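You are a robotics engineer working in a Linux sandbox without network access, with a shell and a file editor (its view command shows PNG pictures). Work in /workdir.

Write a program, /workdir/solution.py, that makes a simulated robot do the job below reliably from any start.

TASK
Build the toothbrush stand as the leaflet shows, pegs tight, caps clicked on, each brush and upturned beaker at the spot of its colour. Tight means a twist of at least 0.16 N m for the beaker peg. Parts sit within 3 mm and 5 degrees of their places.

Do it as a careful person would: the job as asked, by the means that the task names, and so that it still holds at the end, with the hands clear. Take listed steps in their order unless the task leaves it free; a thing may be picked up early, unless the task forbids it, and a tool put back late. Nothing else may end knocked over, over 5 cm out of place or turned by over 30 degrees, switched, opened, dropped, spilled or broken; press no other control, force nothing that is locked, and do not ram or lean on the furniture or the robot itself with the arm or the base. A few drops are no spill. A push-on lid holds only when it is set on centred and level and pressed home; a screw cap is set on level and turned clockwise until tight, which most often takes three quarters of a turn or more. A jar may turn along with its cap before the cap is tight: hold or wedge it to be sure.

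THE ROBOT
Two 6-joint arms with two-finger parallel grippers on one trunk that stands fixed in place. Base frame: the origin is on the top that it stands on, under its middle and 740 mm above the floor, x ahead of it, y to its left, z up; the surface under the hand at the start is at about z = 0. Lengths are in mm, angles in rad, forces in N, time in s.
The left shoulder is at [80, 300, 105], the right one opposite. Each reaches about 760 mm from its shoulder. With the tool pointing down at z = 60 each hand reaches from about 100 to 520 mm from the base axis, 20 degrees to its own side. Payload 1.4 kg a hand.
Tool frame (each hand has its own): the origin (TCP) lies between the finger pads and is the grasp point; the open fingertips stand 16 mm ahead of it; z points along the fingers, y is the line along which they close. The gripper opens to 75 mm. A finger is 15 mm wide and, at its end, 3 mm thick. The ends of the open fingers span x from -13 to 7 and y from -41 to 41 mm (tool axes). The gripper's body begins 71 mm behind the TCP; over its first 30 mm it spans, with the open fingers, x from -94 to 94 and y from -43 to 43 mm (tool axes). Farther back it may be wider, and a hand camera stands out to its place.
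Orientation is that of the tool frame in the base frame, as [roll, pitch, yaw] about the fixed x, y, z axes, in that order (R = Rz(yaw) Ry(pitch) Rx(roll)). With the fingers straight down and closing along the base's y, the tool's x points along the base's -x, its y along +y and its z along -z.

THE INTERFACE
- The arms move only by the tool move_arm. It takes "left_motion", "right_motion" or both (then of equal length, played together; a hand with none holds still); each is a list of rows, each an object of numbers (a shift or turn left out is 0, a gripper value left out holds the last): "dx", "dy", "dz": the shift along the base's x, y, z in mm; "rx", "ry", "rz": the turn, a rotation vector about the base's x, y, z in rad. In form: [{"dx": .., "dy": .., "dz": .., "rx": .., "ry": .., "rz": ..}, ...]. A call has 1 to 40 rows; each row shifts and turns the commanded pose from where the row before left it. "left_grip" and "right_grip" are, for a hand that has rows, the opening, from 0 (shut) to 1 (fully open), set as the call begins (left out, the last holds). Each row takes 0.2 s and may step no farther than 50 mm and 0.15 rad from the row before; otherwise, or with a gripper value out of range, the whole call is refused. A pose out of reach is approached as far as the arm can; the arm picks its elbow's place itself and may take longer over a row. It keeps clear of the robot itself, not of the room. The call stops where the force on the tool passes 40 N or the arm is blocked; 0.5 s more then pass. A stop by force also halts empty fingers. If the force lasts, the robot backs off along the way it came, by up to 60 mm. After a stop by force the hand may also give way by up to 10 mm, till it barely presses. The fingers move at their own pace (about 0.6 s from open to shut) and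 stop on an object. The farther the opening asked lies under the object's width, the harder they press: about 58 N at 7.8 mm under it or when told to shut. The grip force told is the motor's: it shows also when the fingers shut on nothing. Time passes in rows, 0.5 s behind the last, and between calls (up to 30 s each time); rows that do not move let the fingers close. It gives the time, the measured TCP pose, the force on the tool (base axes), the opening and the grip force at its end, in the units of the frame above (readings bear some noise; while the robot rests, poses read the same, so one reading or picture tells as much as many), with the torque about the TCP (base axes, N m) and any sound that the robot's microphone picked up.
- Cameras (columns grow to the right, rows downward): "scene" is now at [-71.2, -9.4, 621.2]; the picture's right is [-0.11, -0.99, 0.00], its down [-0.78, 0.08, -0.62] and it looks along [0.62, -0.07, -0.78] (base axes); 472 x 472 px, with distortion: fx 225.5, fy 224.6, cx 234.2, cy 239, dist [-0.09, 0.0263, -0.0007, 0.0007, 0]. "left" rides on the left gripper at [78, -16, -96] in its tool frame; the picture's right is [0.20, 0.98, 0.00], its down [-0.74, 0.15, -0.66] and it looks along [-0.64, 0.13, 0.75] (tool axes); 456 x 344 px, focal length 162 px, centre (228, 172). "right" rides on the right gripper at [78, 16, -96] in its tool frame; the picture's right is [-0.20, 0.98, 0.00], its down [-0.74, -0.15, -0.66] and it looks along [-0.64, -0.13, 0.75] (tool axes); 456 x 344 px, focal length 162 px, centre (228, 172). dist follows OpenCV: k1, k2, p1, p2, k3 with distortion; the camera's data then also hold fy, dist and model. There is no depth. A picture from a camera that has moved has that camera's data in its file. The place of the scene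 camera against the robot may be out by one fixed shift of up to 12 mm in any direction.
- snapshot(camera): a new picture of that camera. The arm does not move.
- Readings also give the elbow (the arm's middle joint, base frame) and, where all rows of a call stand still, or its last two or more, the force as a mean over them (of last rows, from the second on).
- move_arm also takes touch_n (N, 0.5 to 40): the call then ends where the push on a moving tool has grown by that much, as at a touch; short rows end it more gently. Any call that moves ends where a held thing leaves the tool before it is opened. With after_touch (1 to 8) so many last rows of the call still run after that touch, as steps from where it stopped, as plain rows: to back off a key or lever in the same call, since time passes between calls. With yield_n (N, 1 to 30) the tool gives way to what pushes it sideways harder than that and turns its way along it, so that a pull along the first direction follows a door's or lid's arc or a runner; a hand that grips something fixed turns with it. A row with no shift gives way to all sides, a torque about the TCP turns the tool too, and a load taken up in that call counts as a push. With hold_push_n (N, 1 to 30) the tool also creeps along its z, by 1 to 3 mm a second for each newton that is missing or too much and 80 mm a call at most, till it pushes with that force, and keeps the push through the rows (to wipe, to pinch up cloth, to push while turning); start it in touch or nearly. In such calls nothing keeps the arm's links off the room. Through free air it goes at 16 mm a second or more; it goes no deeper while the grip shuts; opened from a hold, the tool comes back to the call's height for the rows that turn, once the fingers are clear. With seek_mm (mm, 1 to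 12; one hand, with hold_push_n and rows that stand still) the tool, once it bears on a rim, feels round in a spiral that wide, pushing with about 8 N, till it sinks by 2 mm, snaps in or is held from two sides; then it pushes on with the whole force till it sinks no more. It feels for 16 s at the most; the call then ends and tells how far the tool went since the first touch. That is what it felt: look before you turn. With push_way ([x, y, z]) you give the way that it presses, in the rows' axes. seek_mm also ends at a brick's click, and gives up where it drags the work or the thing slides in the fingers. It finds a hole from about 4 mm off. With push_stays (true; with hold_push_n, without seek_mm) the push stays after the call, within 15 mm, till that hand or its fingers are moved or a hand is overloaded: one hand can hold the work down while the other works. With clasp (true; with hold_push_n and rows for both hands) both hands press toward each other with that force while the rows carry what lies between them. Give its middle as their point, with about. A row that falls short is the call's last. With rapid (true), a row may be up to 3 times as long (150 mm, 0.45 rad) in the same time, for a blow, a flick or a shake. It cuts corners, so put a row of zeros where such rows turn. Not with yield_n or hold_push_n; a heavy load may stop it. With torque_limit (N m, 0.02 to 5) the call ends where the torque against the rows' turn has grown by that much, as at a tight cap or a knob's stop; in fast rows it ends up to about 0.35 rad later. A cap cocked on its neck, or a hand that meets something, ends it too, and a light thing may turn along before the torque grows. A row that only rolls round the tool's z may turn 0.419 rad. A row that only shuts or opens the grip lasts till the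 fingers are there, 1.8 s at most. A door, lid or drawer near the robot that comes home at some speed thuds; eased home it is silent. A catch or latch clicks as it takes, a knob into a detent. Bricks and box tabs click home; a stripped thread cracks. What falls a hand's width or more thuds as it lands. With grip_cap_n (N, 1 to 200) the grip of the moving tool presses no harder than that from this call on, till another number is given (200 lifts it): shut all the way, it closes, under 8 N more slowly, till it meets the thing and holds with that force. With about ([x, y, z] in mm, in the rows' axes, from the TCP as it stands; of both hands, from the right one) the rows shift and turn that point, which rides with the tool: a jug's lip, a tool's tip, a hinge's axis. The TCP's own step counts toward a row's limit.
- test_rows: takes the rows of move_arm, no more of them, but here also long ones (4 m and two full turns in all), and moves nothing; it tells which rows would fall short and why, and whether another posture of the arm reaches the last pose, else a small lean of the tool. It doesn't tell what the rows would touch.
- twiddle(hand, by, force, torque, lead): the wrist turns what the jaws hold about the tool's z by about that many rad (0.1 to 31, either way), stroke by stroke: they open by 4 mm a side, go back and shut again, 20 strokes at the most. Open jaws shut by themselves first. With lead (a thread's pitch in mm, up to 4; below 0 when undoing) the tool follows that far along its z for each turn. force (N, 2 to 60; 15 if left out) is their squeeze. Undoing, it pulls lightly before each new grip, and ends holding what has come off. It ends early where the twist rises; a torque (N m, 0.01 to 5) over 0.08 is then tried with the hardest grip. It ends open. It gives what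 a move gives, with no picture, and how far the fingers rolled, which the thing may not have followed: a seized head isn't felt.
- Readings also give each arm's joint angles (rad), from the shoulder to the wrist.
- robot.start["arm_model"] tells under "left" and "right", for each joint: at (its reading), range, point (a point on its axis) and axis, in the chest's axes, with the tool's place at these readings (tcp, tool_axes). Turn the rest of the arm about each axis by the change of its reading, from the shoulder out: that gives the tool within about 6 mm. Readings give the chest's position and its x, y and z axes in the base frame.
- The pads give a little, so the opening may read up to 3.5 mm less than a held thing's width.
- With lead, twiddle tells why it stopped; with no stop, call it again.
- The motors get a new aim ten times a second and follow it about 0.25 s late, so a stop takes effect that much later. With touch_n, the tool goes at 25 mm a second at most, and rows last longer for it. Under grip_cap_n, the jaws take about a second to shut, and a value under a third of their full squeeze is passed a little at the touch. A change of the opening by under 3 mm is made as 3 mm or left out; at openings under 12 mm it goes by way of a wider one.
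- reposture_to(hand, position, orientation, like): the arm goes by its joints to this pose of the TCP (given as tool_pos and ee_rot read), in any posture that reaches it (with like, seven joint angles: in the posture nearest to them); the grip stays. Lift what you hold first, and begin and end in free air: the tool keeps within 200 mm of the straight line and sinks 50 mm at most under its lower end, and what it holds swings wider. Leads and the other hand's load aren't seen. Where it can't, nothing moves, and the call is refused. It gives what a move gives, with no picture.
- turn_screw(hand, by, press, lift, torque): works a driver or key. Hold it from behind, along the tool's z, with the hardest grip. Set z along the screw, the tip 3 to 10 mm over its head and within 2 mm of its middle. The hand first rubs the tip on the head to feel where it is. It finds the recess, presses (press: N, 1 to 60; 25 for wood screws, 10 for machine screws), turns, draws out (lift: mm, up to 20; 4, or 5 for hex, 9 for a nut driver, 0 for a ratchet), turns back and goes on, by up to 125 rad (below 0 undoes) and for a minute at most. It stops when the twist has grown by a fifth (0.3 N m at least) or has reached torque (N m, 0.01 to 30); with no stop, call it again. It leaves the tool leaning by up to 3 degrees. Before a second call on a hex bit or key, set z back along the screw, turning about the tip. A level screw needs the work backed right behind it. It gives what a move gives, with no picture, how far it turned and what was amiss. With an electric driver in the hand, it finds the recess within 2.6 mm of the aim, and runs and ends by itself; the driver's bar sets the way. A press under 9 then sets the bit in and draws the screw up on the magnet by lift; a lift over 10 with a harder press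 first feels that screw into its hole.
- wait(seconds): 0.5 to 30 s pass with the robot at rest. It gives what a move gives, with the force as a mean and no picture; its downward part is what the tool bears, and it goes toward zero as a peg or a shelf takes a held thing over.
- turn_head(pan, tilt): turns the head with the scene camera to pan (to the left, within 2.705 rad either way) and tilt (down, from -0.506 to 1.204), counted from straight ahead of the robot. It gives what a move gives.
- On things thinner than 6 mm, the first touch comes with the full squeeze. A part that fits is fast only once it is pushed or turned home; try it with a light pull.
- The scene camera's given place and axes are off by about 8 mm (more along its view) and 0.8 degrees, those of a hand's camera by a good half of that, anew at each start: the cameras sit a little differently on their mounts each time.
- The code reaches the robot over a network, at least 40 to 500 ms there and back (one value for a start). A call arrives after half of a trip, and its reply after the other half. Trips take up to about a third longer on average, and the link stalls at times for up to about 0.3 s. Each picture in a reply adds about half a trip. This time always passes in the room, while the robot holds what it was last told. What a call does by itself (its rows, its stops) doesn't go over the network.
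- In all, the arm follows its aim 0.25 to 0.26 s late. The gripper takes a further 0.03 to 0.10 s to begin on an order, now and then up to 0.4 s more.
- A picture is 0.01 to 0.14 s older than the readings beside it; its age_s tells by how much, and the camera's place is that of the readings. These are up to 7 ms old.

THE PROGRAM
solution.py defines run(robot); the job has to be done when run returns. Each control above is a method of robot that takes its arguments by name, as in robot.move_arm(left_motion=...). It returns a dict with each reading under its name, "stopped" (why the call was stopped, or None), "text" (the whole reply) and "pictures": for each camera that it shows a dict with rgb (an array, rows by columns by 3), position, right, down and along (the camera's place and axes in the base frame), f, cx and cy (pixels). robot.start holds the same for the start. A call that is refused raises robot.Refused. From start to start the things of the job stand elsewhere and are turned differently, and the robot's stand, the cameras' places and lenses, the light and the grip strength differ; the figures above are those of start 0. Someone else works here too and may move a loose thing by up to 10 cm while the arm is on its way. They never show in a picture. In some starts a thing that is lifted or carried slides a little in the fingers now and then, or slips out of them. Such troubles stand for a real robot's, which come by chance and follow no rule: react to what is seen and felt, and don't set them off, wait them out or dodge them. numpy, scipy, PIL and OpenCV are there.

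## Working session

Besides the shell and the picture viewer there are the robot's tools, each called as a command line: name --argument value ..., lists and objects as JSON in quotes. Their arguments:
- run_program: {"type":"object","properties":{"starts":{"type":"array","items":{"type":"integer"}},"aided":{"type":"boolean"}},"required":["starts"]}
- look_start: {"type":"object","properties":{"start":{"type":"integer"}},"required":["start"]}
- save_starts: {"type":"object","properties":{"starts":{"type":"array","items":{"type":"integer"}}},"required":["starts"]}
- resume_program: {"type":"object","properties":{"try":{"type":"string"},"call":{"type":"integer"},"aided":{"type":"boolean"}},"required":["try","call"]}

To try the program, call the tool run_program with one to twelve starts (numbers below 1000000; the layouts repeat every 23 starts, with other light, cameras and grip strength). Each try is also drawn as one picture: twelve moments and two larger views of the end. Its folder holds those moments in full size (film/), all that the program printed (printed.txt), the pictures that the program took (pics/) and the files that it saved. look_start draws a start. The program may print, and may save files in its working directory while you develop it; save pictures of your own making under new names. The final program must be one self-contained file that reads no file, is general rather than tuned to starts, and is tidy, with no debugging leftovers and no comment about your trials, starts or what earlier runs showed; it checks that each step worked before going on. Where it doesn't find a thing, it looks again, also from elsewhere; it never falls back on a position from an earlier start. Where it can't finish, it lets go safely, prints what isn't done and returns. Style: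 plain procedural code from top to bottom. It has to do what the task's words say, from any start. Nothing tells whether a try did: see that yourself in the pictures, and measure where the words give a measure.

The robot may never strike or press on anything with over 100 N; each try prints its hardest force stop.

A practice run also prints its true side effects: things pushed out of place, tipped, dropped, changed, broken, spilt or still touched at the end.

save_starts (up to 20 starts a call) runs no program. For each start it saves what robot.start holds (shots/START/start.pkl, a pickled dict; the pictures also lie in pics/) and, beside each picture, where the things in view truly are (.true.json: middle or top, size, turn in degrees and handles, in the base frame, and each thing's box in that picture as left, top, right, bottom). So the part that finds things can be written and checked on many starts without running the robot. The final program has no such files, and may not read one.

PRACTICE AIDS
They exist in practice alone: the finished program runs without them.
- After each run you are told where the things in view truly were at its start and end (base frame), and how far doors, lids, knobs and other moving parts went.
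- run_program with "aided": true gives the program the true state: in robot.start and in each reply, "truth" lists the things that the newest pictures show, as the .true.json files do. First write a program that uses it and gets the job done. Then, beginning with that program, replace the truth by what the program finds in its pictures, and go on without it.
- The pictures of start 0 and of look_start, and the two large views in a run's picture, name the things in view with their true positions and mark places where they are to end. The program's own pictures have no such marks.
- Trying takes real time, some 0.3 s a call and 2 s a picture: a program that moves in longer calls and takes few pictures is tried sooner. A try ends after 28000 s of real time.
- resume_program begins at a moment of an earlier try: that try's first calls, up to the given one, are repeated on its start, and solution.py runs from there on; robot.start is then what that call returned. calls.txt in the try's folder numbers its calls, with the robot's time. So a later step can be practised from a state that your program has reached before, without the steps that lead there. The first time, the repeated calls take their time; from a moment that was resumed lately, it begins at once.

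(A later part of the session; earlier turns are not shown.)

```bash
cd /workdir; grep -n "^move\|Setback\|placed" runs/036_start124/log.txt | cut -c1-160 | head -60; echo; awk '/move brush/{c++} c>=1' runs/036_start124/log.txt | grep -n "" | sed -n '1,400p' | grep -B25 -m1 "Setback: out of" | cut -c1-200; cat dev/tail.py; cat dev/cp.py; cat dev/st.py
```

```text
138:Setback: could not find: post, post
223:move dish white left tilt -15 cost 7.1 [213. 202.  14.] t=389
244:placed dish white [0.4 0.1 0.3] 0.006 yaw 3.14 q 0.98 t=430
247:move post wood left tilt 0 cost 5.8 [273. 263.   7.] t=430
263:placed post wood [-0.1 -0.4 -0.2] 0.002 yaw 1.55 q 0.91 t=474
266:move post wood left tilt 0 cost 5.8 [153. 141.   7.] t=474
281:placed post wood [-0.4  0.3  0.3] 0.004 yaw 1.58 q 0.93 t=512
284:move bridge wood left tilt 0 cost 6.6 [213. 202. 101.] t=512
300:placed bridge wood [-0.5  0.3  0.3] 0.003 yaw 0.00 q 0.92 t=543
303:move cap dark left tilt 0 cost 7.3 [153. 141. 113.] t=543
325:move cap dark left tilt 0 cost 7.4 [273. 263. 113.] t=588
350:move peg white left tilt 112 cost 21.0 [260.  45.  14.] t=637
365:move peg white left tilt 52 cost 14.4 [420. 370.   0.] t=690
378:move peg white left tilt 0 cost 8.1 [315. 305.  20.] t=723
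409:move peg white left tilt 75 cost 15.2 [420. 100.   0.] t=886
422:move peg white left tilt 0 cost 8.3 [111.  98.  20.] t=935
455:move beaker orange left tilt -22 cost 7.5 [112.  98.  33.] t=1109
481:placed beaker orange [ 0.5 -0.1  0.2] 0.005 yaw -0.01 q 0.97 t=1186
484:move beaker green left tilt 52 cost 9.4 [315. 305.  32.] t=1191
521:placed beaker green [-0.2 -0.6  0.6] 0.002 yaw 0.53 q 0.97 t=1279
524:move brush red right tilt 68 cost 12.9 [251. 240.  17.] t=1279
580:placed brush red [ 0.9  0.2 -0.1] 0.012 yaw 0.08 q 0.90 t=1383
583:move brush pink right tilt 52 cost 8.5 [200. 189.  18.] t=1383
623:placed brush pink [-0.   0.1 -0. ] 0.007 yaw -0.03 q 0.86 t=1452
626:move brush dark right tilt 52 cost 17.6 [175. 164.  18.] t=1452
633:Setback: out of the right arm's reach
636:Setback: out of the right arm's reach
651:move brush dark right tilt 52 cost 21.8 [175. 164.  18.] t=1508
652:Setback: out of the right arm's reach
655:move brush dark right tilt 52 cost 24.7 [175. 164.  18.] t=1511
656:Setback: out of the right arm's reach
659:move brush dark right tilt 52 cost 27.8 [175. 164.  18.] t=1514
660:Setback: out of the right arm's reach
663:move brush dark right tilt 52 cost 30.7 [175. 164.  18.] t=1517
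664:Setback: out of the right arm's reach
667:move brush dark right tilt 52 cost 33.7 [175. 164.  18.] t=1519
668:Setback: out of the right arm's reach
671:move brush dark right tilt 52 cost 36.7 [175. 164.  18.] t=1522
672:Setback: out of the right arm's reach
675:move brush dark right tilt 52 cost 39.7 [175. 164.  18.] t=1525
676:Setback: out of the right arm's reach
679:move brush dark right tilt 52 cost 42.8 [175. 164.  18.] t=1528
680:Setback: out of the right arm's reach
683:move brush dark right tilt 52 cost 45.8 [175. 164.  18.] t=1531
684:Setback: out of the right arm's reach
687:move brush dark right tilt 52 cost 48.7 [175. 164.  18.] t=1534
688:Setback: out of the right arm's reach
691:move brush dark right tilt 52 cost 51.7 [175. 164.  18.] t=1538
692:Setback: out of the right arm's reach
695:move brush dark right tilt 52 cost 54.7 [175. 164.  18.] t=1540
696:Setback: out of the right arm's reach

85:    held [-0.261  0.09  -1.58   0.012 -0.002  0.018] 11.1
86:          seen [ 1.6 -0.2  0. ] [-1.   0.1  0.4 -1.4  1.3 -0.2] [1. 1. 2.] t=1435
87:    centre [-0.7  1.1  0. ] [-0.3 -2.6  0.4 -7.4 -1.2 -5.8] [ 2. -0.  4.] t=1439
88:#699  look right foot8/0 brid6/1 post9/0 post9/0 brus9/0 brus7/0 dish9/1 beak8/1 beak7/0 cap9/1 cap9/0
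89:    held [-0.26   0.097 -1.663  0.012 -0.     0.017] 11.1
90:          seen [1.  0.8 0. ] [-1.3 -1.1  0.4 -5.1  0.1 -5. ] [ 2. -0.  4.] t=1439
91:    centre [-0.3  0.8  0. ] [-0.4 -2.   0.4 -5.6  1.1 -1.1] [2. 1. 4.] t=1442
92:#701  look right foot7/0 brid6/1 post10/0 post10/0 brus9/0 brus6/0 dish9/1 beak7/1 beak7/0 cap9/2 cap9/0
93:    held [-0.255  0.1   -1.753  0.012  0.001  0.017] 11.1
94:          seen [1.1 0.7 0. ] [-1.3 -1.   0.3 -5.9  2.5 -1.7] [2. 1. 4.] t=1442
95:    centre [-1.   0.3  0. ] [ 0.5 -2.2  0.6 -4.4  1.1 -3.9] [ 2. -0.  4.] t=1446
96:#703  look right foot8/0 brid6/1 post10/0 post10/0 brus9/0 brus7/0 dish8/1 beak8/1 beak7/0 cap9/0 cap!9/0
97:    held [-0.254  0.104 -1.822  0.011  0.002  0.017] 11.1
98:          seen [0.6 0.1 0. ] [-0.5 -0.9  0.5 -3.3  2.5 -1.6] [ 2. -0.  4.] t=1446
99:#707  look right foot7/1 brid8/1 hold6/1 post9/0 post10/1 brus9/0 brus8/0 dish9/0 beak8/0 beak8/0 cap8/0
100:placed brush pink [-0.   0.1 -0. ] 0.007 yaw -0.03 q 0.86 t=1452
101:== checkpoint 707 t=1452 cpu=258
102:#708  look scene foot9/0 leaf10/1 rack9/0 brid7/0 hold10/0 brus!3/1 brus!5/0 brus!5/0 brus!5/0 beak9/0 beak9/0 cap10/0
103:move brush dark right tilt 52 cost 17.6 [175. 164.  18.] t=1452
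104:#711  look right foot8/1 rack9/2 brid!4/0 post8/0 brus9/0 brus9/1 brus9/1 brus9/1 dish8/0 beak9/0
105:#713  look right foot8/1 rack9/1 brid7/0 post8/0 post10/0 brus10/1 brus9/0 brus9/1 brus6/0 dish8/1 beak9/1
106:    reach [1.4 0.3 1.3]
107:    gap 11.1 59.7
108:#717  look right foot7/1 rack9/0 brid8/0 post9/0 brus10/1 brus9/1 brus9/0 brus!3/1 dish9/0 beak10/1
109:    held [1.544 0.057 1.352 0.006 0.005 0.005] 11.1
110:Setback: out of the right arm's reach


# ---- development harness
import pickle, time, traceback, os
np.set_printoptions(precision=3, suppress=True, linewidth=200)


class Counted:
    def __init__(self, robot, calls):
        self.robot, self.calls, self.start, self.Refused, self.time, self.truth, self.picture = robot, calls, robot.start, robot.Refused, 0, {}, None

    def __getattr__(self, name):
        def call(**kw):
            reply = getattr(self.robot, name)(**kw)
            self.calls += 1
            self.time = reply.get("time_s", self.time)
            if name != "snapshot" and (reply.get("stopped") or extra(reply)):
                print("      #%d %s" % (self.calls, name), reply.get("stopped"), extra(reply))
            if name == "snapshot":
                self.picture = (kw["camera"], reply["pictures"][kw["camera"]])
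            if reply.get("truth"):
                self.truth = reply["truth"]
            return reply
        return call


def extra(reply):
    return [l for l in reply["text"].split("\n") if l and not l.startswith(("left_", "right_", "left joints", "right joints", "time_s", "chest", "head pan", "truth", "stops so"))]


def checkpoint():
    robot, world.robot = world.robot, None
    saved = [(t, t.kind, t.solids, t.points, t.sighting) for t in world.things]
    for t in world.things:
        t.kind = t.solids = t.points = t.sighting = None
    pickle.dump((world.__dict__, RANDOM.bit_generator.state), open("cp_%04d.pkl" % robot.calls, "wb"))
    for t, *rest in saved:
        t.kind, t.solids, t.points, t.sighting = rest
    world.robot = robot
    print("== checkpoint", robot.calls, "t=%.0f" % robot.time, "cpu=%.0f" % time.process_time())


_study = study


def study(view, first=()):
    robot, world.robot = world.robot, None
    if robot.picture and KEEP and (robot.picture[0] != "scene" or robot.calls < 40):
        saved = [(t, t.kind, t.solids, t.points, t.sighting) for t in world.things]
        for t in world.things:
            t.kind = t.solids = t.points = t.sighting = None
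        rgb = np.array(robot.picture[1]["rgb"], np.uint8)
        if robot.picture[0] != "scene":
            rgb[270:] = 30
        picture = dict(robot.picture[1], rgb=cv2.imencode(".png", rgb)[1])
        replies = [arm.reply for arm in world.arms]
        for arm in world.arms:
            arm.reply = {k: v for k, v in arm.reply.items() if k != "pictures"}
        pickle.dump((dict(world.__dict__, covariance=world.covariance.astype(np.float32)), (robot.picture[0], picture), list(first)), open("st_%04d.pkl" % robot.calls, "wb"))
        for arm, reply in zip(world.arms, replies):
            arm.reply = reply
        for t, *rest in saved:
            t.kind, t.solids, t.points, t.sighting = rest
    world.robot = robot
    print("#%d" % robot.calls, end="")
    return _study(view, first)


def restore(state):
    world.__dict__.update(state)
    for thing in world.things:
        thing.kind = KINDS[thing.name]
        thing.solids, thing.points = thing.kind.solids, thing.kind.points


def report():
    for thing in world.things:
        if thing.pose is not None and not thing.holder:
            print("  at", thing.name, thing.paint, carry(thing.pose, (thing.points.max(0) + thing.points.min(0)) / 2).round(1), np.degrees(np.arctan2(thing.pose[1, 0], thing.pose[0, 0])).round(1))


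_run = run


def run(robot):
    try:
        if RESUME:
            saved = pickle.load(open(RESUME, "rb"))
            restore(saved[0])
            if len(saved) == 2:
                RANDOM.bit_generator.state = saved[1]
            world.robot = Counted(robot, int(RESUME[-8:-4]))
            resume()
        else:
            _run(Counted(robot, 0))
    except SystemExit:
        print("ABORT")
    except BaseException:
        print(traceback.format_exc()[-900:])
    print("END t=%.0f cpu=%.0f" % (world.robot.time, time.process_time()))
    if REPORT:
        report()


def resume():
    build()
    withdraw()


_advance = advance
MADE = [0, 0]


def advance():
    if MADE[0] >= LIMIT or MADE[1] >= SETBACKS:
        raise SystemExit
    MADE[0] += 1
    MADE[1] += 1
    result = _advance()
    MADE[1] -= 1
    return result


LOG = open("log.txt", "w", buffering=1)
GLIDES = open("glides.txt", "w", buffering=1)
_print = print


def print(*a, file=None, **k):
    if file:
        return _print(*a, file=file, **k)
    _print(*a, file=LOG, **k)
    if not str(a[0]).startswith((" ", "#", "==")):
        _print(*a, **k)


def state(arm, tag):
    goal = goal_of(arm.move)
    print("    %s" % tag, (untwist(inv(goal) @ tool_now(arm) @ arm.held.pose) * [1, 1, 1, 1e3, 1e3, 1e3]).round(1), np.round(arm.reply[arm.side + "_force"]), "t=%.0f" % world.robot.time)

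from h import *
def getcp(f):
    S=load();import __main__
    st,rng=pickle.load(open(f,'rb'))
    S.world.__dict__.update(st);S.RANDOM.bit_generator.state=rng
    for t in S.world.things:
        t.kind=S.KINDS[t.name];t.solids,t.points=t.kind.solids,t.kind.points
    return S
def listing(S):
    for t in S.world.things:
        print(t.name,t.paint,None if t.pose is None else (S.middle_of(t).round(),t.pose[:3,2].round(2),round(float(np.degrees(np.arctan2(t.pose[1,0],t.pose[0,0]))))),'placed' if t.place is not None else '')
if __name__=='__main__':
    listing(getcp(sys.argv[1]))
"""st.py run n1 n2 ...: replays saved studies and draws the overlay after each"""
from h import *
S=load()
def restore(f):
    import __main__
    st,(cam,pic),first=pickle.load(open(f,'rb'))
    S.world.__dict__.update(st);S.world.covariance=S.world.covariance.astype(float)
    if np.ndim(pic['rgb'])<3: pic['rgb']=cv2.imdecode(pic['rgb'],1)
    for t in S.world.things:
        t.kind=S.KINDS[t.name];t.solids,t.points=t.kind.solids,t.kind.points
    for t in S.world.fixed:
        for x in t.solids: x.faint=False
    cov=S.world.covariance.copy();err=[a.errors.copy() for a in S.world.arms]
    v=S.view_of(cam,pic);S.world.covariance=cov
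    for a,e in zip(S.world.arms,err): a.errors=e
    return v,first
if __name__=='__main__':
    A=dict(a.split('=') for a in sys.argv[2:] if '=' in a);ims=[]
    sc=int(A.get('sc',2));x0,y0,x1,y1=map(int,A.get('crop','60,0,400,240').split(','))
    for n in [a for a in sys.argv[2:] if '=' not in a]:
        v,first=restore('/workdir/runs/%s/st_%04d.pkl'%(sys.argv[1],int(n)))
        if 'pre' not in A: S.study(v,first)
        im=overlay(S,v,sc) if 'raw' not in A else cv2.resize(v.rgb.astype(np.uint8),None,fx=sc,fy=sc,interpolation=cv2.INTER_CUBIC)
        im=im[y0*sc:y1*sc,x0*sc:x1*sc].copy();cv2.putText(im,n,(4,14),0,.5,(255,255,255));ims.append(im)
    c=int(A.get('cols',2));ims+=[ims[0]*0]*(-len(ims)%c)
    cv2.imwrite('/workdir/v/st.png',np.vstack([np.hstack(ims[i:i+c]) for i in range(0,len(ims),c)])[...,::-1])
```

```bash
cd /workdir; cat src/b_parts.py src/y_setup.py src/z_run.py
```

```text
# ---------------------------------------------------------------- the parts

# Ranges of red-over-blue, greenness and lightness, as logarithms taken against the table.
PAINTS = {
    "table": [(-0.06, 0.05), (-0.02, 0.02), (-0.8, 0.6)],
    "cream": [(0.37, 0.55), (0.0, 0.06), (-0.8, 0.9)],
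    "white": [(0.24, 0.35), (-0.01, 0.03), (-0.3, 0.9)],
    "paper": [(0.33, 0.45), (-0.01, 0.03), (-0.3, 0.9)],
    "dark": [(-0.1, 0.45), (-0.1, 0.1), (-4.0, -0.62)],
    "wood": [(0.68, 1.05), (0.02, 0.15), (-1.5, 0.5)],
    "green": [(0.05, 0.3), (0.27, 0.5), (-1.2, 0.5)],
    "orange": [(1.08, 2.0), (0.0, 0.18), (-1.2, 0.7)],
    "yellow": [(1.0, 2.5), (0.27, 0.85), (-1.2, 0.7)],
    "pink": [(0.35, 0.7), (-0.45, -0.22), (-0.6, 0.7)],
    "red": [(0.95, 2.0), (-0.7, -0.28), (-1.4, 0.3)],
}
MODEL_ERROR = np.array([0.15, 0.15, 0.15, 0.0015, 0.0015, 0.0015])
ALIKE_POINTS = 120  # points on an outline share their errors, so that more than this many tell little more
TIGHT, THREAD, SPARE, PATIENCE = 0.16, 8 * PI, 7.0, 30
FOOT_TOP, SOCKET_X, STUD_X, BRUSH_X, BRUSH_Z = 20.5, 86.0, 145.3, (-54, -18, 18, 54), 17.7

SPOTS = np.array([(x, -31.8, FOOT_TOP) for x in BRUSH_X] + [(x, -36.3, FOOT_TOP) for x in (-STUD_X, STUD_X)])
SPOT_PAINTS = ["red", "yellow", "pink", "dark", "green", "orange"]

FOOT = [box(0, 0, 0.5, FOOT_TOP, 359.7, 89.6), patch(0, 0, FOOT_TOP, 141.4, 33.25)] \
    + [disc(x, -31.8, FOOT_TOP, 13.6) for x in BRUSH_X] \
    + [solid for side in (-1, 1) for solid in (
        patch(side * SOCKET_X, 0, FOOT_TOP, 12.7, 12.7), disc(side * STUD_X, -36.3, FOOT_TOP, 12.8),
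        cone(side * STUD_X, 0, FOOT_TOP, 31, 6, 6, "blind"))]
LEAFLET = [loft(*[[(x, -96, 0), (x, 57, 265), (x, -93, 0)] for x in (-210, 210)], "smooth"),
           loft(*[[(x, -90, 0), (x, 50, 250), (x, 96, 0)] for x in (-150, 150)], "blind")]
HOLDER = [box(0, 0, 0.5, 20, 109.7, 39.9)]
RACK = [box(0, 0, 0.5, 50, 168.2, 39.7)]
DISH = [box(0, 0, 0.5, 18.2, 140, 32)] + [disc(x, 0, 18.2, 15.3) for x in BRUSH_X]
POST = [box(0, 0, 0, 13, 12, 12), cone(0, 0, 13, 93.3, 18.7, 18.7), cone(0, 0, 93.3, 114.3, 8.85, 8.85)]
BRIDGE = [box(0, 0, 0.5, 12, 203.7, 33.65)] + [disc(x, 0, 12, 16.55) for x in BRUSH_X] \
    + [disc(x, 0, 12, 9.3) for x in (-SOCKET_X, SOCKET_X)]
CAP = [cone(0, 0, 0.5, 16.5, 20.6, 20.9)]
PEG = [cone(0, 0, 0, 12.2, 27.85, 27.85), cone(0, 0, 12.2, 82.5, 11.6, 11.6), cone(0, 0, 82.5, 94.9, 34.8, 34.8)]
BEAKER = [cone(0, 0, 0, 82.7, 55.65, 47.1, "smooth"), cone(0, 0, 82.7, 86.4, 47.1, 43.4, "smooth")]
BRUSH = [cone(0, 0, 3.4, 97, 11.4, 11.4, "smooth"), cone(0, 0, 0.8, 3.4, 8.6, 11.4, "smooth"),
         faint(cone(0, 0, 97, 119.9, 11.4, 11.4, "smooth")), cone(0, 0, 119.9, 156.1, 11.4, 3.5, "smooth"),
         faint(box(0, 0.65, 156.1, 185, 10.5, 2.6, "smooth")), box(0, -6.5, 157, 183, 10, 11, "blind"),
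         faint(box(-0.26, -5.95, 97.4, 118.6, 5.55, 0.7, "mark"))]


def lying(lower_radius, upper_radius, span, start=0.0):
    """A round thing on its side, resting on two rims that are span apart; the lower one is at height start on it."""
    return shift(z=lower_radius * np.cos(np.arctan2(upper_radius - lower_radius, span))) \
        @ turn(Y, PI / 2 - np.arctan2(upper_radius - lower_radius, span)) @ shift(z=-start)


def upside_down(height):
    return shift(z=height) @ turn(X, PI)


def surface_points(solids, spacing):
    """Points along all edges of the solids, thinned out to about the given spacing."""
    points = []
    for solid in solids:
        for start, end in solid.corners[solid.edges[:, :2]] if solid.role != "mark" else []:
            points += list(np.linspace(start, end, 2 + int(norm(end - start) / spacing)))
    kept = [points[0]]
    for point in points:
        if norm(kept - point, axis=1).min() > 0.6 * spacing:
            kept.append(point)
    return np.array(kept)


def kind(solids, symmetry, rests=(), spacing=9.0, coarse=1, holds=(), turns=24, squeeze=200, vague=0.0):
    """A kind of thing. It looks the same in symmetry many turns about its z, and starts in the first of its rests.

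    Each hold is (x, z, width, reach, cost): a point of the thing that comes between the pads, reach mm ahead of the TCP.
    One picture leaves the distance of a thin thing vague by a share of it.
    """
    return Bag(solids=solids, symmetry=symmetry, rests=list(rests) or [shift()], coarse=coarse, holds=holds, turns=turns,
               squeeze=squeeze, vague=vague, grasps=None,
               points=surface_points(solids[:1] if coarse > 1 else solids, spacing))


KINDS = {
    "foot": kind(FOOT, 1, spacing=25),
    "leaflet": kind(LEAFLET, 1, spacing=40, coarse=15),
    "rack": kind(RACK, 2),
    "holder": kind(HOLDER, 2),
    "dish": kind(DISH, 2, holds=[(x, 13, 32, 10, abs(x) / 100) for x in (0, -30, 30, -58, 58)], turns=2),
    "post": kind(POST, 4, [lying(9.4, 9.4, 80) @ turn(Z, roll) for roll in np.arange(6) * PI / 12],
                 holds=[(0, 75, 19, 4, 0), (0, 75, 19, 8, 1.5)]),
    "bridge": kind(BRIDGE, 2, holds=[(x, 8, 34, 10, abs(x) / 100) for x in (0, -36, 36, -68, 68)], turns=2),
    "cap": kind(CAP, 24, holds=[(0, 10, 21, 9, 0)]),
    "peg": kind(PEG, 24, [lying(14, 18, 82.5), shift(), upside_down(94.9)],
                holds=[(0, 88.7, 35.5, 4, 0), (0, 88.7, 35.5, -3, 0), (0, 45, 12, 8, 0)]),
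    "beaker": kind(BEAKER, 24, [shift(), lying(27.8, 23.5, 82.7), upside_down(86.4)], holds=[(0, 66, 49, 4, 0)],
                   squeeze=14, vague=0.004),
    "brush": kind(BRUSH, 1, [lying(5.7, 5.7, 100) @ turn(Z, roll) for roll in (0, PI)],
                  holds=[(0, 113, 11.5, 6, 0), (0, 113, 11.5, 9, 1.5)], vague=0.03),
}
INVENTORY = [("foot", "cream"), ("leaflet", "paper"), ("rack", "wood"), ("bridge", "wood"), ("holder", "wood"),
             ("post", "wood"), ("post", "wood"), ("brush", "red"), ("brush", "yellow"), ("brush", "pink"),
             ("brush", "dark"), ("dish", "white"), ("beaker", "green"), ("beaker", "orange"), ("peg", "white"),
             ("peg", "white"), ("cap", "dark"), ("cap", "dark")]
FIXTURES = {"post": ("holder", (-28, 28), 7.0), "brush": ("rack", (-60, -20, 20, 60), 4.8)}


def joint(rims=(), ends=((0, 0, 0),), tilts=(-0.3, 0.6), care=0.5, play=(0.3, 0.003, 0.03), spiral=0.5, pivot=None):
    """How a thing goes into its place.

    Its ends pass rims at these heights over the place, with the hand tilted to it by no more than tilts. Let go,
    it rests with some play: sideways, in tilt and in yaw. A deep joint is a loose one that is entered far from the hand;
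    the thing stands best in it with its pivot on the joint's axis.
    """
    return Bag(rims=rims, lift=max([24] + [rim + 14 for rim in rims]), ends=np.array(ends, float), tilts=tilts, care=care,
               play=play, spiral=spiral, deep=pivot is not None, pivot=pivot)


JOINTS = {
    "table": joint(tilts=(-PI, PI), care=0, play=(1, 0.01, 0.02)),
    "holder": joint([13], tilts=(-PI, PI), care=0),
    "rack": joint([46], tilts=(-0.3, 1.35), care=0, play=(1, 0.02, 0.1), spiral=0.8, pivot=(0, 1, 0)),
    "dish": joint([6], [(-70, 0, 0), (70, 0, 0)], play=(0.5, 0.003, 0.005)),
    "post": joint([13], tilts=(-0.55, 1.35)),
    "bridge": joint([21], [(-SOCKET_X, 0, 0), (SOCKET_X, 0, 0)], play=(0.5, 0.003, 0.004), spiral=0.8),
    "cap": joint([9], play=(0.5, 0.01, 0), spiral=0.9),
    "peg": joint([10.5], tilts=(0, 0)),
    "beaker": joint([84], tilts=(-0.6, 1.35), play=(1, 0, 0), spiral=1.5, pivot=(0, 0, 85)),
    "brush": joint([94.8, 15], tilts=(-0.3, 1.35), care=1.5, play=(1, 0.015, 0.12), spiral=1.2, pivot=(0, 1.2, 10)),
}


def set_up(robot):
    start = robot.start
    world.robot = robot
    square = np.array([(-18, -17, 90), (18, -17, 90), (18, 17, 90), (-18, 17, 90)])
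    mast = [cone(0, 0, 0, 45, 108, 104), box(0, 0, 45, 100, 76, 66), loft(square, square + [-210, 0, 610])]
    world.fixed.append(Bag(name="mast", paint="dark", solids=mast, pose=shift(), holder=None))
    for side, sign in (("left", -1), ("right", 1)):
        tool, shoulder = pose_in(start, side), shift(60, -300 * sign, 105)
        mount, joints = inv(tool) @ given_pose(start["pictures"][side]), solve(shoulder, tool)
        offsets, sags = [0.01, 0.015, 0.025, 0.045, 0.02, 0.045], [0, 0.001, 0.002, 0.005, 0.01, 0]
        pedestal = Bag(name="pedestal", paint="dark", pose=shift(*shoulder[:2, 3]), holder=None,
                       solids=[box(0, 0, 0, 8, 84, 206), cone(0, 0, 8, 145, 96, 110)])
        world.fixed.append(pedestal)
        world.arms.append(Bag(
            side=side, sign=sign, shoulder=shoulder, pedestal=pedestal, given_mount=mount, command=tool,
            joints=joints, aim=joints, rest=joints, parked=True, watching=False, lag=np.outer([-1, 1], FRICTION),
            gap=start[side + "_finger_gap"], held=None, reply=start, clicked=False,
            errors=np.r_[np.zeros(6), 0, 0.001, 0.003, 0.005, 0.02, 0, np.zeros(6)],
            slot=add_unknowns(np.r_[offsets, sags, WANDER]),
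            base=add_frame(shoulder @ turn(Y, -0.013), [9, 4, 4, 0.008, 0.01, 0.005]),
            mount=add_frame(mount, [4.5, 4.5, 5, 0.008, 0.008, 0.008])))
    world.scene = add_frame(np.eye(4), [10, 10, 12, 0.02, 0.02, 0.02])
    for name, paint in INVENTORY:
        kind = KINDS[name]
        world.things.append(add_frame(None, [0] * 6, name=name, paint=paint, kind=kind, solids=kind.solids,
                                      points=kind.points, coarse=kind.coarse, vague=kind.vague,
                                      loose=bool(kind.holds) or name == "foot", holder=None, handled=False, engaged=False,
                                      place=None, support=None, sighting=None, confirmed=False, tries=0,
                                      missed=[], failed=[], stops=[], haunts=[],
                                      joint=JOINTS[FIXTURES[name][0] if name in FIXTURES else "table"]))


def run(robot):
    set_up(robot)
    try:
        survey()
        world.steps = places()
        build()
    except (Setback, robot.Refused) as setback:
        print("Giving up:", setback)
    withdraw()
    undone = [thing.paint + " " + thing.name for thing in world.things if thing.kind.holds and thing.place is None]
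    print("Not done: " + ", ".join(undone) if undone else "The stand is built.")
```

```bash
cd /workdir; sed -n '626,654p' runs/036_start124/log.txt | cut -c1-200; ls runs/036_start124 | grep cp_ | tail -22; ls runs/036_start130 | grep cp_ | tail -15; cat dev/h.py
```

```text
move brush dark right tilt 52 cost 17.6 [175. 164.  18.] t=1452
#711  look right foot8/1 rack9/2 brid!4/0 post8/0 brus9/0 brus9/1 brus9/1 brus9/1 dish8/0 beak9/0
#713  look right foot8/1 rack9/1 brid7/0 post8/0 post10/0 brus10/1 brus9/0 brus9/1 brus6/0 dish8/1 beak9/1
    reach [1.4 0.3 1.3]
    gap 11.1 59.7
#717  look right foot7/1 rack9/0 brid8/0 post9/0 brus10/1 brus9/1 brus9/0 brus!3/1 dish9/0 beak10/1
    held [1.544 0.057 1.352 0.006 0.005 0.005] 11.1
Setback: out of the right arm's reach
== checkpoint 717 t=1471 cpu=262
#718  look scene foot9/0 leaf9/1 rack9/0 brid7/0 hold10/0 brus!3/1 brus6/0 brus!5/0 beak9/0 beak9/0 cap10/0
Setback: out of the right arm's reach
== checkpoint 718 t=1471 cpu=263
#719  look scene foot10/0 leaf9/1 rack9/0 brid7/0 hold10/0 brus!3/0 brus6/0 brus!4/0 beak9/0 beak9/0 cap10/0
#721  look right foot6/3 rack9/1 brid6/0 post8/0 brus10/0 brus9/1 brus9/0 brus!3/0 dish9/0 beak9/1
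    held [1.544 0.057 1.352 0.006 0.005 0.005] 11.1
    watch 67 options, worth 1.56 [214.  52. 223.]
#724  look left rack9/1 brus9/1 beak9/1
#725  look right foot7/0 rack9/1 brid7/0 post9/0 brus9/0 brus9/1 brus9/0 brus!2/0 dish9/0 beak8/0
    held [ 0.634  0.155  1.629  0.005 -0.005  0.008] 11.1
    peck [  1.2  -0.5  38.7  -0.1 -21.9  -3.2] [1. 0. 2.] t=1490
    down [ 0.2 -0.2  0.5 -6.  -2.5 -5. ] [0. 1. 3.] t=1494
#732  look left rack9/0 brus9/0 beak9/0
#733  look right foot8/1 rack9/2 brid!5/0 post9/0 brus9/0 brus9/1 brus9/0 brus8/1 dish9/1 beak9/1
== checkpoint 734 t=1508 cpu=267
#735  look scene foot10/0 leaf10/1 rack9/0 brid7/0 hold10/0 brus!3/0 brus6/0 brus6/0 brus6/1 beak9/0 beak9/0 cap10/0
move brush dark right tilt 52 cost 21.8 [175. 164.  18.] t=1508
Setback: out of the right arm's reach
== checkpoint 736 t=1511 cpu=269
#737  look scene foot9/0 leaf10/1 rack9/0 brid7/0 hold10/0 brus!2/0 brus6/0 brus7/0 brus6/1 beak9/0 beak9/0 cap10/0
cp_0471.pkl
cp_0489.pkl
cp_0550.pkl
cp_0584.pkl
cp_0623.pkl
cp_0671.pkl
cp_0707.pkl
cp_0717.pkl
cp_0718.pkl
cp_0734.pkl
cp_0736.pkl
cp_0738.pkl
cp_0740.pkl
cp_0742.pkl
cp_0744.pkl
cp_0746.pkl
cp_0748.pkl
cp_0750.pkl
cp_0752.pkl
cp_0754.pkl
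cp_0756.pkl
cp_0758.pkl
cp_0359.pkl
cp_0420.pkl
cp_0431.pkl
cp_0459.pkl
cp_0494.pkl
cp_0496.pkl
cp_0498.pkl
cp_0500.pkl
cp_0502.pkl
cp_0504.pkl
cp_0506.pkl
cp_0508.pkl
cp_0510.pkl
cp_0512.pkl
cp_0514.pkl
import sys,glob,pickle,json,time,numpy as np,cv2
sys.path.insert(0,'/workdir/dev')
from mont import mont,snaps
np.set_printoptions(precision=2,suppress=True,linewidth=200)
def source(): return ''.join(open(f).read() for f in sorted(glob.glob('/workdir/src/*.py')))
def load():
    import types
    m=types.ModuleType('sol');open('/tmp/sol_cat.py','w').write(source());exec(compile(source(),'/tmp/sol_cat.py','exec'),m.__dict__);return m
def overlay(m,view,sc=2,balls=False,crop=None):
    im=cv2.resize(view.rgb.astype(np.uint8),None,fx=sc,fy=sc,interpolation=cv2.INTER_CUBIC);s=m.stage(view)
    for t,p in s.things:
        if t.paint is None or t.name in('mast','pedestal'): continue
        e=m.visible_edges(view,s,t,p)
        if not len(e.pixels): continue
        off,f=m.match_edges(view,t.paint,e,1.5)
        for uv,o,k in zip(e.pixels,off,f): cv2.circle(im,tuple(map(int,np.round((uv+.5)*sc-.5))),1 if sc>2 else 0,(0,255,0) if k and abs(o)<.8 else (255,0,0),-1)
    if balls:
        for c,r in zip(s.centres,s.radii):
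            if c[2]>30: cv2.circle(im,tuple(map(int,(m.pixels_of(view,c)+.5)*sc)),int(r/np.linalg.norm(c)*view.focal[0]*sc*np.linalg.norm(c)/c[2]),(255,255,0),1)
    return im[:int(crop*sc)] if crop else im
```

```bash
cd /workdir/dev; cat > t50.py <<'E'
from cp import *
import traceback
for f in ('036_start124/cp_0707','036_start124/cp_0736','036_start130/cp_0494'):
    S=getcp('/workdir/runs/%s.pkl'%f)
    print(f);
    for t in S.named('brush'): print(t.paint,t.pose[:3,3].round(1),np.degrees(np.arctan2(t.pose[1,0],t.pose[0,0])).round(),t.place is not None,t.missed,t.failed)
    tasks=S.open_tasks()
    t0=time.time()
    print('outlook',S.outlook(tasks),[t.paint for t,_ in tasks],time.time()-t0)
    m=S.choose(tasks)
    print(m.thing.paint,m.arm.side,np.degrees(m.tilt),m.cost,m.key,m.end_key,m.back,m.place is not None)
    arm=m.arm
    for name,pose,lift in (('from',m.thing.pose,m.thing.joint.lift),('to',S.goal_of(m),m.joint.lift)):
        tool=pose@m.grasp
        for tag,T in [('h%d'%h,S.shift(z=h)@tool) for h in (0,8,lift/2,lift)]+[('b%.1f'%s,tool@S.shift(z=-s*m.back)) for s in (.5,1)]:
            print(name,tag,T[:3,3].round(),S.joints_for(arm,T,0.5,0.2),S.joints_for(arm,T,0.5,0.35),'reach' if not np.isnan(S.joints_for(arm,T)).any() else 'NO')
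print(S.LOWEST,S.HIGHEST)
E
OMP_NUM_THREADS=1 python t50.py
```

```text
036_start124/cp_0707
red [251.2 242.3  17. ] -136.0 True [] []
yellow [  28.3 -142.     5.1] -136.0 False [] []
pink [200.6 188.9  17.5] -136.0 True [] []
dark [  57.  -114.1    5.5] -134.0 False [] []
outlook [np.float64(44.60152325878797), np.float64(46.64582736269533)] ['yellow', 'dark'] 1.5274028778076172
dark right 52.5 17.64582736269533 (np.int64(1), np.int64(79), np.int64(6)) (np.int64(1), np.int64(79), np.int64(6)) 45.237617590275846 True
from h0 [  62. -119.  124.] [ 0.97 -0.65  2.38  1.17 -0.9  -1.31] [ 0.97 -0.65  2.38  1.17 -0.9  -1.31] reach
from h8 [  62. -119.  132.] [ 0.97 -0.65  2.35  1.2  -0.9  -1.31] [ 0.97 -0.65  2.35  1.2  -0.9  -1.31] reach
from h30 [  62. -119.  154.] [ 0.97 -0.63  2.25  1.28 -0.9  -1.31] [ 0.97 -0.63  2.25  1.28 -0.9  -1.31] reach
from h60 [  62. -119.  184.] [ 0.96 -0.6   2.12  1.39 -0.9  -1.32] [ 0.96 -0.6   2.12  1.39 -0.9  -1.32] reach
from b0.5 [  75. -132.  138.] [ 0.83 -0.59  2.3   1.38 -0.92 -1.54] [ 0.83 -0.59  2.3   1.38 -0.92 -1.54] reach
from b1.0 [  87. -144.  152.] [ 0.69 -0.53  2.22  1.59 -0.91 -1.77] [ 0.69 -0.53  2.22  1.59 -0.91 -1.77] reach
to h0 [180. 159. 136.] [ 1.1   0.5   1.28  0.95 -0.86 -1.09] [ 1.1   0.5   1.28  0.95 -0.86 -1.09] reach
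to h8 [180. 159. 144.] [ 1.1   0.5   1.25  0.98 -0.86 -1.09] [ 1.1   0.5   1.25  0.98 -0.86 -1.09] reach
to h54 [180. 159. 190.] [ 1.1   0.54  1.    1.19 -0.86 -1.09] [ 1.1   0.54  1.    1.19 -0.86 -1.09] reach
to h108 [180. 159. 245.] [ 1.1   0.73  0.44  1.56 -0.86 -1.09] [ 1.1   0.73  0.44  1.56 -0.86 -1.09] reach
to b0.5 [193. 146. 150.] [ 1.06  0.49  1.23  1.05 -0.88 -1.15] [ 1.06  0.49  1.23  1.05 -0.88 -1.15] reach
to b1.0 [206. 133. 164.] [ 1.02  0.5   1.17  1.16 -0.89 -1.21] [ 1.02  0.5   1.17  1.16 -0.89 -1.21] reach
036_start124/cp_0736
red [251.3 242.3  16.8] -138.0 True [] []
yellow [  28.4 -141.9    5. ] -136.0 False [] []
pink [200.1 190.6  17.3] -141.0 True [] []
dark [  57.1 -113.5    5.5] -132.0 False [(np.int64(1), np.int64(79), np.int64(6)), (np.int64(1), np.int64(79), np.int64(6))] [(np.int64(1), np.int64(79), np.int64(6))]
outlook [np.float64(52.5138031706063), np.float64(53.75720309368498)] ['yellow', 'dark'] 1.605149507522583
dark right 52.5 24.75720309368498 (np.int64(1), np.int64(79), np.int64(6)) (np.int64(1), np.int64(79), np.int64(6)) 45.237617590275846 True
from h0 [  63. -118.  124.] [ 0.95 -0.59  2.35  1.22 -0.92 -1.4 ] [ 0.95 -0.59  2.35  1.22 -0.92 -1.4 ] reach
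from h8 [  63. -118.  132.] [ 0.95 -0.59  2.32  1.25 -0.92 -1.41] [ 0.95 -0.59  2.32  1.25 -0.92 -1.41] reach
from h30 [  63. -118.  154.] [ 0.95 -0.58  2.23  1.34 -0.92 -1.41] [ 0.95 -0.58  2.23  1.34 -0.92 -1.41] reach
from h60 [  63. -118.  184.] [ 0.95 -0.55  2.09  1.45 -0.92 -1.41] [ 0.95 -0.55  2.09  1.45 -0.92 -1.41] reach
from b0.5 [  77. -130.  138.] [ 0.82 -0.53  2.27  1.43 -0.93 -1.63] [ 0.82 -0.53  2.27  1.43 -0.93 -1.63] reach
from b1.0 [  90. -142.  151.] [ 0.69 -0.47  2.19  1.62 -0.91 -1.85] [ 0.69 -0.47  2.19  1.62 -0.91 -1.85] NO
to h0 [180. 159. 136.] [ 1.1   0.5   1.28  0.95 -0.86 -1.09] [ 1.1   0.5   1.28  0.95 -0.86 -1.09] reach
to h8 [180. 159. 144.] [ 1.1   0.5   1.24  0.98 -0.86 -1.09] [ 1.1   0.5   1.24  0.98 -0.86 -1.09] reach
to h54 [180. 159. 190.] [ 1.1   0.54  1.    1.19 -0.86 -1.09] [ 1.1   0.54  1.    1.19 -0.86 -1.09] reach
to h108 [180. 159. 245.] [ 1.1   0.73  0.44  1.56 -0.87 -1.09] [ 1.1   0.73  0.44  1.56 -0.87 -1.09] reach
to b0.5 [193. 146. 150.] [ 1.06  0.49  1.23  1.05 -0.88 -1.15] [ 1.06  0.49  1.23  1.05 -0.88 -1.15] reach
to b1.0 [206. 134. 164.] [ 1.02  0.5   1.17  1.16 -0.89 -1.21] [ 1.02  0.5   1.17  1.16 -0.89 -1.21] reach
036_start130/cp_0494
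red [ 86.7 -89.3   4.5] -139.0 False [] []
yellow [  29.9 -145.5    4.5] -136.0 False [] []
pink [114.2 -62.2   4.8] -142.0 False [] []
dark [  58.5 -118.     4.7] -137.0 False [] []
outlook [np.float64(78.41797184932007), np.float64(77.45425449830856), np.float64(78.68479477236332), np.float64(77.1206093540457)] ['red', 'yellow', 'pink', 'dark'] 13.6865713596344
dark right 37.5 30.173005866923766 (np.int64(1), np.int64(29), np.int64(6)) (np.int64(1), np.int64(29), np.int64(6)) 80.30852528753594 False
from h0 [  61. -121.  122.] [ 1.22 -0.62  2.3   1.16 -0.59 -0.99] [ 1.22 -0.62  2.3   1.16 -0.59 -0.99] reach
from h8 [  61. -121.  130.] [ 1.22 -0.62  2.26  1.18 -0.59 -0.99] [ 1.22 -0.62  2.26  1.18 -0.59 -0.99] reach
from h30 [  61. -121.  152.] [ 1.21 -0.6   2.17  1.26 -0.59 -0.99] [ 1.21 -0.6   2.17  1.26 -0.59 -0.99] reach
from h60 [  61. -121.  182.] [ 1.21 -0.57  2.03  1.37 -0.59 -0.99] [ 1.21 -0.57  2.03  1.37 -0.59 -0.99] reach
from b0.5 [  78. -139.  154.] [ 1.05 -0.6   2.15  1.4  -0.63 -1.19] [ 1.05 -0.6   2.15  1.4  -0.63 -1.19] reach
from b1.0 [  94. -157.  186.] [ 0.85 -0.54  1.99  1.64 -0.66 -1.43] [ 0.85 -0.54  1.99  1.64 -0.66 -1.43] NO
to h0 [182. 154. 135.] [ 1.27  0.35  1.45  0.72 -0.19 -0.21] [ 1.27  0.35  1.45  0.72 -0.19 -0.21] reach
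to h8 [182. 154. 143.] [ 1.27  0.35  1.41  0.76 -0.19 -0.21] [ 1.27  0.35  1.41  0.76 -0.19 -0.21] reach
to h54 [182. 154. 190.] [ 1.27  0.38  1.19  0.95 -0.19 -0.21] [ 1.27  0.38  1.19  0.95 -0.19 -0.21] reach
to h108 [182. 154. 244.] [ 1.27  0.49  0.79  1.24 -0.19 -0.21] [ 1.27  0.49  0.79  1.24 -0.19 -0.21] reach
to b0.5 [182. 129. 167.] [ 1.25  0.26  1.43  0.83 -0.2  -0.22] [ 1.25  0.26  1.43  0.83 -0.2  -0.22] reach
to b1.0 [181. 105. 199.] [ 1.23  0.19  1.39  0.94 -0.21 -0.24] [ 1.23  0.19  1.39  0.94 -0.21 -0.24] reach
[-2.93 -1.45  0.35 -1.47 -1.35 -1.98] [2.93 1.95 2.9  1.48 1.35 1.98]
```

```bash
cd /workdir/dev; cat t8.py; wc -l fakebot.py; sed -n 1,200p fakebot.py | cut -c1-220 | head -120
```

```text
"""planner on true layouts: t8.py all|s1,s2 [seed] [only=step names]"""
from fake import *
ONLY=sys.argv[3].split(',') if len(sys.argv)>3 else None
for s in (range(23) if sys.argv[1]=='all' else map(int,sys.argv[1].split(','))):
    m,v=truth_world(s);W=m.world;foot=m.named('foot')[0];o='';t0=time.time()
    R=np.random.default_rng(int(sys.argv[2])*100+s)
    W.spots=np.eye(6);m.look_closely=lambda t:0
    if int(sys.argv[2]):
        for a in W.arms: a.errors[:6]=R.normal(size=6)*[.008,.012,.02,.04,.015,.04]
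    for step in m.places():
      W.steps=[step];o+=' | '+step[0][0][:4];n=0
      while [x for x in m.open_tasks() if x[0].pose is not None]:
        T=[x for x in m.open_tasks() if x[0].pose is not None];n+=1
        try:
            if n>14 or (ONLY and step[0][0] not in ONLY): raise m.Setback('')
            mv=m.choose(T);a=mv.arm;t=mv.thing;o+=' %s%.0f:%.0f'%(a.side[0],np.degrees(mv.tilt),mv.cost)+(t.paint[0]+'%d'%(((mv.key[2]-18+12)%24-12)*15) if t.name=='brush' else '')
            tool=t.pose@mv.grasp;G=m.goal_of(mv)
            if m.route(a,m.joints_for(a,tool@m.shift(z=-mv.back)),mv.opening) is None: o+=' NOROUTE1'
            a.joints=m.joints_for(a,m.shift(z=t.joint.lift)@tool);a.held=t;a.move=mv;t.holder=a;t.pose=np.linalg.inv(mv.grasp);t.handled=True
            if m.route(a,m.joints_for(a,m.shift(z=mv.joint.lift)@G@mv.grasp),mv.width) is None: o+=' NOROUTE2'
            a.held=t.holder=None;t.pose=G;a.joints=m.joints_for(a,G@mv.grasp@m.shift(z=-mv.back))
            if mv.joint is m.JOINTS['peg']:
                try: o+='(%.1f)'%np.ptp(m.stroke_of(a))
                except m.Setback: o+=' NOSTROKE'
            if m.route(a,a.rest,mv.opening) is None: o+=' NOROUTE3'
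            a.joints=a.rest;t.joint,t.stops,t.place,t.support=mv.joint,mv.stops,mv.place,mv.support
        except m.Setback as e:
            t,place=T[0];t.place=place;t.pose=foot.pose@place;t.handled=True
            if not ONLY or step[0][0] in ONLY: o+=' FAIL-'+t.paint
    print(s,'%.0fs'%(time.time()-t0),o,flush=True)
132 fakebot.py
"""offline stand-in: python fakebot.py start [seed] [trouble]; runs /workdir/solution.py"""
from fake import *
import os,runpy
from scipy.spatial.transform import Rotation as Rot
inv=np.linalg.inv
COL=dict(table=(0,0,0),cream=(.42,.03,.4),white=(.31,.01,.5),paper=(.34,.0,.35),dark=(.2,0,-1.2),wood=(.82,.08,-.05),green=(.18,.38,-.3),orange=(1.4,.08,-.1),yellow=(1.5,.5,0),pink=(.5,-.33,.1),red=(1.3,-.45,-.5),wall=(.
def rgb(p):
    a,g,l=np.array(COL[p])+[-.42,0,4.65];m=l-g/3
    return np.exp([m+a/2,m+g,m-a/2])-4
class Refused(Exception): pass
class Fake:
    Refused=Refused
    def __init__(s,start,seed,trouble):
        s.m,s.v0=truth_world(start);m=s.m;s.W=W=m.world;s.R=R=np.random.default_rng(seed);s.t=0;s.trouble=trouble
        s.st=pickle.load(open(f'/workdir/shots/{start}/start.pkl','rb'));W.scene.pose=m.twist(R.normal(size=6)*[6,6,6,.01,.01,.01]);W.spots=np.eye(6)
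        W.things=[t for t in W.things if t.pose is not None]
        s.places=[(n,m.named('foot')[0].pose@p) for st in m.places() for n,_,p in st]+[('brush',m.named('rack')[0].pose@m.shift(x,0,4)) for x in(-60,-20,20,60)]
        for a in W.arms:
            a.joints=m.solve(a.shoulder,a.command);a.errors[:6]=R.normal(size=6)*[.008,.012,.02,.04,.015,.04];a.errors[12:]=0
            a.base.pose=m.shift(*(a.command-m.tool_now(a))[:3,3]*[1,.3,0.2])@a.base.pose;a.mount.pose=a.mount.pose@m.twist(R.normal(size=6)*[3,3,3,.006,.006,.006])
        s.start=dict(s.reply(),pictures={c:s.render(c) for c in('scene','left','right')})
    def reply(s,stopped=None,text=''):
        r=dict(time_s=s.t,stopped=stopped,text=text)
        for a in s.W.arms:
            T=s.m.chain(a.shoulder,a.joints)[6];h=a.side
            r.update({h+'_tool_pos':T[:3,3].tolist(),h+'_ee_rot':Rot.from_matrix(T[:3,:3]).as_euler('xyz').tolist(),h+'_finger_gap':a.gap,h+'_force':[0,0,0],h+'_joint angles':[0]*7,h+'_grasp_force':0,h+'_wrist_torque':[0
        return r
    def render(s,c):
        m=s.m;a=next((a for a in s.W.arms if a.side==c),None);p=dict(s.st['pictures'][c])
        if a:
            G=m.chain(a.shoulder,a.joints)[6]@a.given_mount;p.update(position=G[:3,3],right=G[:3,0],down=G[:3,1],along=G[:3,2])
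        v=m.Bag(arm=a,given=m.given_pose(p),focal=np.array([p['f'],p.get('fy',p['f'])]),middle=np.array([p['cx'],p['cy']])-.5,lens=np.array(p.get('dist',[0.]*5)),joints={b.side:b.joints for b in s.W.arms},
            hands={b.side:m.Bag(name='hand',paint='dark',solids=m.hand_solids(b.gap),gap=b.gap,holder=b,pose=np.eye(4),slot=None) for b in s.W.arms})
        H,Wd=np.shape(p['rgb'])[:2];Hc=210 if a else H;S=m.stage(v);eye=m.eye_of(v)[0];S.things=[e for e in S.things if e[0].name!='wall']
        def shade(px):
            rays=m.rays_of(v,px);d,o=m.first_hits(S.things,rays)
            w=rays@eye[:3,:3].T;dt=eye[2,3]/np.maximum(-w[:,2],1e-4);L=m.carry(inv(m.named('foot')[0].pose),eye[:3,3]+w*dt[:,None])
            out=np.where(((abs(L[:,0])<760)&(L[:,1]<510)&(L[:,1]>-400))[:,None],rgb('table'),rgb('wall'))
            for n,(t,P) in enumerate(S.things):
                k=np.flatnonzero(o==n)
                if not len(k): continue
                X=m.carry(inv(P),rays[k]*d[k,None]);B=[b for b in t.solids if b.role!='mark']
                D=np.concatenate([np.where(((X@b.normals.T-b.offsets).max(1)<.01)[:,None],X@b.normals.T-b.offsets,-99) for b in B],1)
                N=np.concatenate([b.normals for b in B])[D.argmax(1)]@(eye@P)[:3,:3].T;col=np.tile(rgb(t.paint),(len(k),1))
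                for b in t.solids:
                    if b.role=='mark':
                        ins=(X@b.normals.T-b.offsets).max(1)<(.8 if t.name=='brush' else .01);sp=np.linalg.norm(m.SPOTS-b.centre,axis=1)
                        col[ins]=rgb(m.SPOT_PAINTS[sp.argmin()]) if t.name=='foot' and sp.min()<2 else rgb('white') if t.name=='brush' else rgb('dark')
                out[k]=col*(.85+.15*N[:,2:]+.05*N[:,:1])
            u=m.unit(rays);al=u@S.centres.T;hit=(((S.centres**2).sum(1)-al**2<(S.radii*.85)**2)&(al>0)&(al<(np.minimum(d,dt)*np.linalg.norm(rays,axis=1))[:,None])).any(1)
            out[hit]=rgb('dark');return out
        g=np.stack(np.meshgrid(np.arange(0,Wd,2),np.arange(0,Hc,2)),-1).astype(float)
        im=shade(g.reshape(-1,2)+.5).reshape(len(g),-1,3).repeat(2,0).repeat(2,1)
        e=(cv2.dilate(im,np.ones((5,5)))-cv2.erode(im,np.ones((5,5)))).max(2)>4;px=np.argwhere(e)[:,::-1].astype(float)
        im[e]=(sum((shade(px+o)/255)**2.2 for o in((-.37,-.12),(.12,-.37),(.37,.12),(-.12,.37)))/4)**(1/2.2)*255
        full=np.tile(rgb('dark'),(H,Wd,1));full[:Hc]=im
        p['rgb']=np.clip(cv2.GaussianBlur((full/255)**2.2,(0,0),.5)**(1/2.2)*255+s.R.normal(size=full.shape),0,255).astype(np.uint8);return p
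    def snapshot(s,camera):
        s.t+=.5;p=s.render(camera);cv2.imwrite('last_%s.png'%camera,p['rgb'][...,::-1]);return dict(pictures={camera:p},text='')
    def arm(s,h): return next(a for a in s.W.arms if a.side==h)
    def grip(s,a,gap):
        m=s.m;T=m.tool_now(a)
        if a.held and gap>a.gap+1:
            t=a.held;t.pose=T@t.pose;a.held=t.holder=None
            for n,P in s.places:
                E=inv(P)@t.pose
                if n==t.name and np.linalg.norm(E[:2,3])<15 and -30<E[2,3]<12:
                    print('   [fake] placed',n,E[:3,3].round(1));t.pose=P@m.turn(2,np.arctan2(E[1,0],E[0,0]));break
            else: t.pose=m.shift(z=-m.carry(t.pose,t.points)[:,2].min())@t.pose
        elif a.held: return
        if gap<a.gap-3:
            for t in s.W.things:
                if not t.kind.holds or t.holder: continue
                X=m.carry(inv(T)@t.pose,m.surface_points(t.solids,3)) if np.linalg.norm(m.middle_of(t)-T[:3,3])<110 else np.zeros((0,3))
                X=X[(X[:,2]<15)&(X[:,2]>-20)&(X[:,0]<8)&(X[:,0]>-14)&(abs(X[:,1])<a.gap/2+1)]
                if len(X) and np.ptp(X[:,1])>max(gap,5):
                    gap=np.ptp(X[:,1])-1;t.pose=m.shift(y=-(X[:,1].max()+X[:,1].min())/2)@inv(T)@t.pose;t.holder=a;a.held=t;break
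        a.gap=gap
    def step(s,a):
        m=s.m;aim=m.solve(a.shoulder,a.command)
        if np.isnan(aim).any() or abs(aim[3])>1.537 or abs(aim[5])>2.06: print('   [fake] OUT OF REACH',aim);return
        before=a.joints;a.joints=np.clip(a.joints,aim-m.FRICTION,aim+m.FRICTION);s.t+=.2
        if a.held:
            t=a.held;P=m.tool_now(a)@t.pose;low=m.carry(P,t.points)[:,2].min()
            T=m.shift(z=max(-low,0))@m.tool_now(a)
            for n,G in s.places:
                z=P[2,3]-G[2,3]
                if n==t.name and np.linalg.norm((inv(G)@P)[:2,3])<15 and -40<z<0:
                    E=inv(G)@P;T=G@m.turn(2,np.arctan2(E[1,0],E[0,0]))@inv(t.pose);low=-1
            if low<0: a.joints=m.joints_for(a,T,.2,0)
        return before
    def move_arm(s,**kw):
        m=s.m;s.t+=.7
        for a in s.W.arms:
            rows=kw.get(a.side+'_motion')
            if rows is None: continue
            assert 1<=len(rows)<=40
            if a.side+'_grip' in kw: s.grip(a,75*kw[a.side+'_grip'])
            Q=[];m.other_arm(a).rest=m.other_arm(a).joints
            if 'hold_push_n' in kw:
                P=m.tool_now(a)@(a.held.pose if a.held else np.eye(4))
                d=min([P[2,3]-G[2,3] for n,G in s.places if a.held and n==a.held.name and np.linalg.norm((inv(G)@P)[:2,3])<3]+[5])
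                a.joints=m.joints_for(a,m.shift(z=-d)@m.tool_now(a),.2,0);a.command=m.chain(a.shoulder,a.joints)[6]
                return s.reply(text='heard: a click')
            for r in rows:
                d=np.array([r.get(k,0) for k in('dx','dy','dz','rx','ry','rz')]);assert np.linalg.norm(d[:3])<=50 and np.linalg.norm(d[3:])<=.15,d
                a.command=m.pose_of(m.twist(d)[:3,:3]@a.command[:3,:3],a.command[:3,3]+d[:3]);s.step(a);Q.append(a.joints)
                if a.held and m.tool_now(a)[2,3]>70 and np.linalg.norm(d[:2])>20 and s.R.random()<.02*s.trouble:
                    t=a.held;p=m.tool_now(a)[:2,3]+s.R.normal(size=2)*30;a.held=t.holder=None;a.gap=0;rest=t.kind.rests[s.R.integers(len(t.kind.rests))]
                    s.put(t,p,rest);print('   [fake] DROP',t.name,m.middle_of(t).round());a.command=m.chain(a.shoulder,a.joints)[6]
                    return s.reply('the held thing left the tool')
            c=m.clearance(a,Q,a.gap,ignoring=None)
            if c.min()<-4 and len(rows)>1: print('   [fake] CLEARANCE',c.min().round(1))
            if len(rows)>8 and s.R.random()<.03*s.trouble:
                L=[t for t in s.W.things if t.kind.holds and not t.holder and t.pose[2,3]<16 and m.distances(m.middle_of(t)[None],m.named('foot')[0])[0]>10 and t.name not in m.FIXTURES]
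                if L: t=L[s.R.integers(len(L))];s.put(t,m.middle_of(t)[:2]+s.R.normal(size=2)*50,m.shift(*-t.pose[:2,3])@t.pose);print('   [fake] MOVED',t.name,m.middle_of(t).round())
        return s.reply(text='a click')
    def put(s,t,p,rest):
        m=s.m
        for k in range(500):
```

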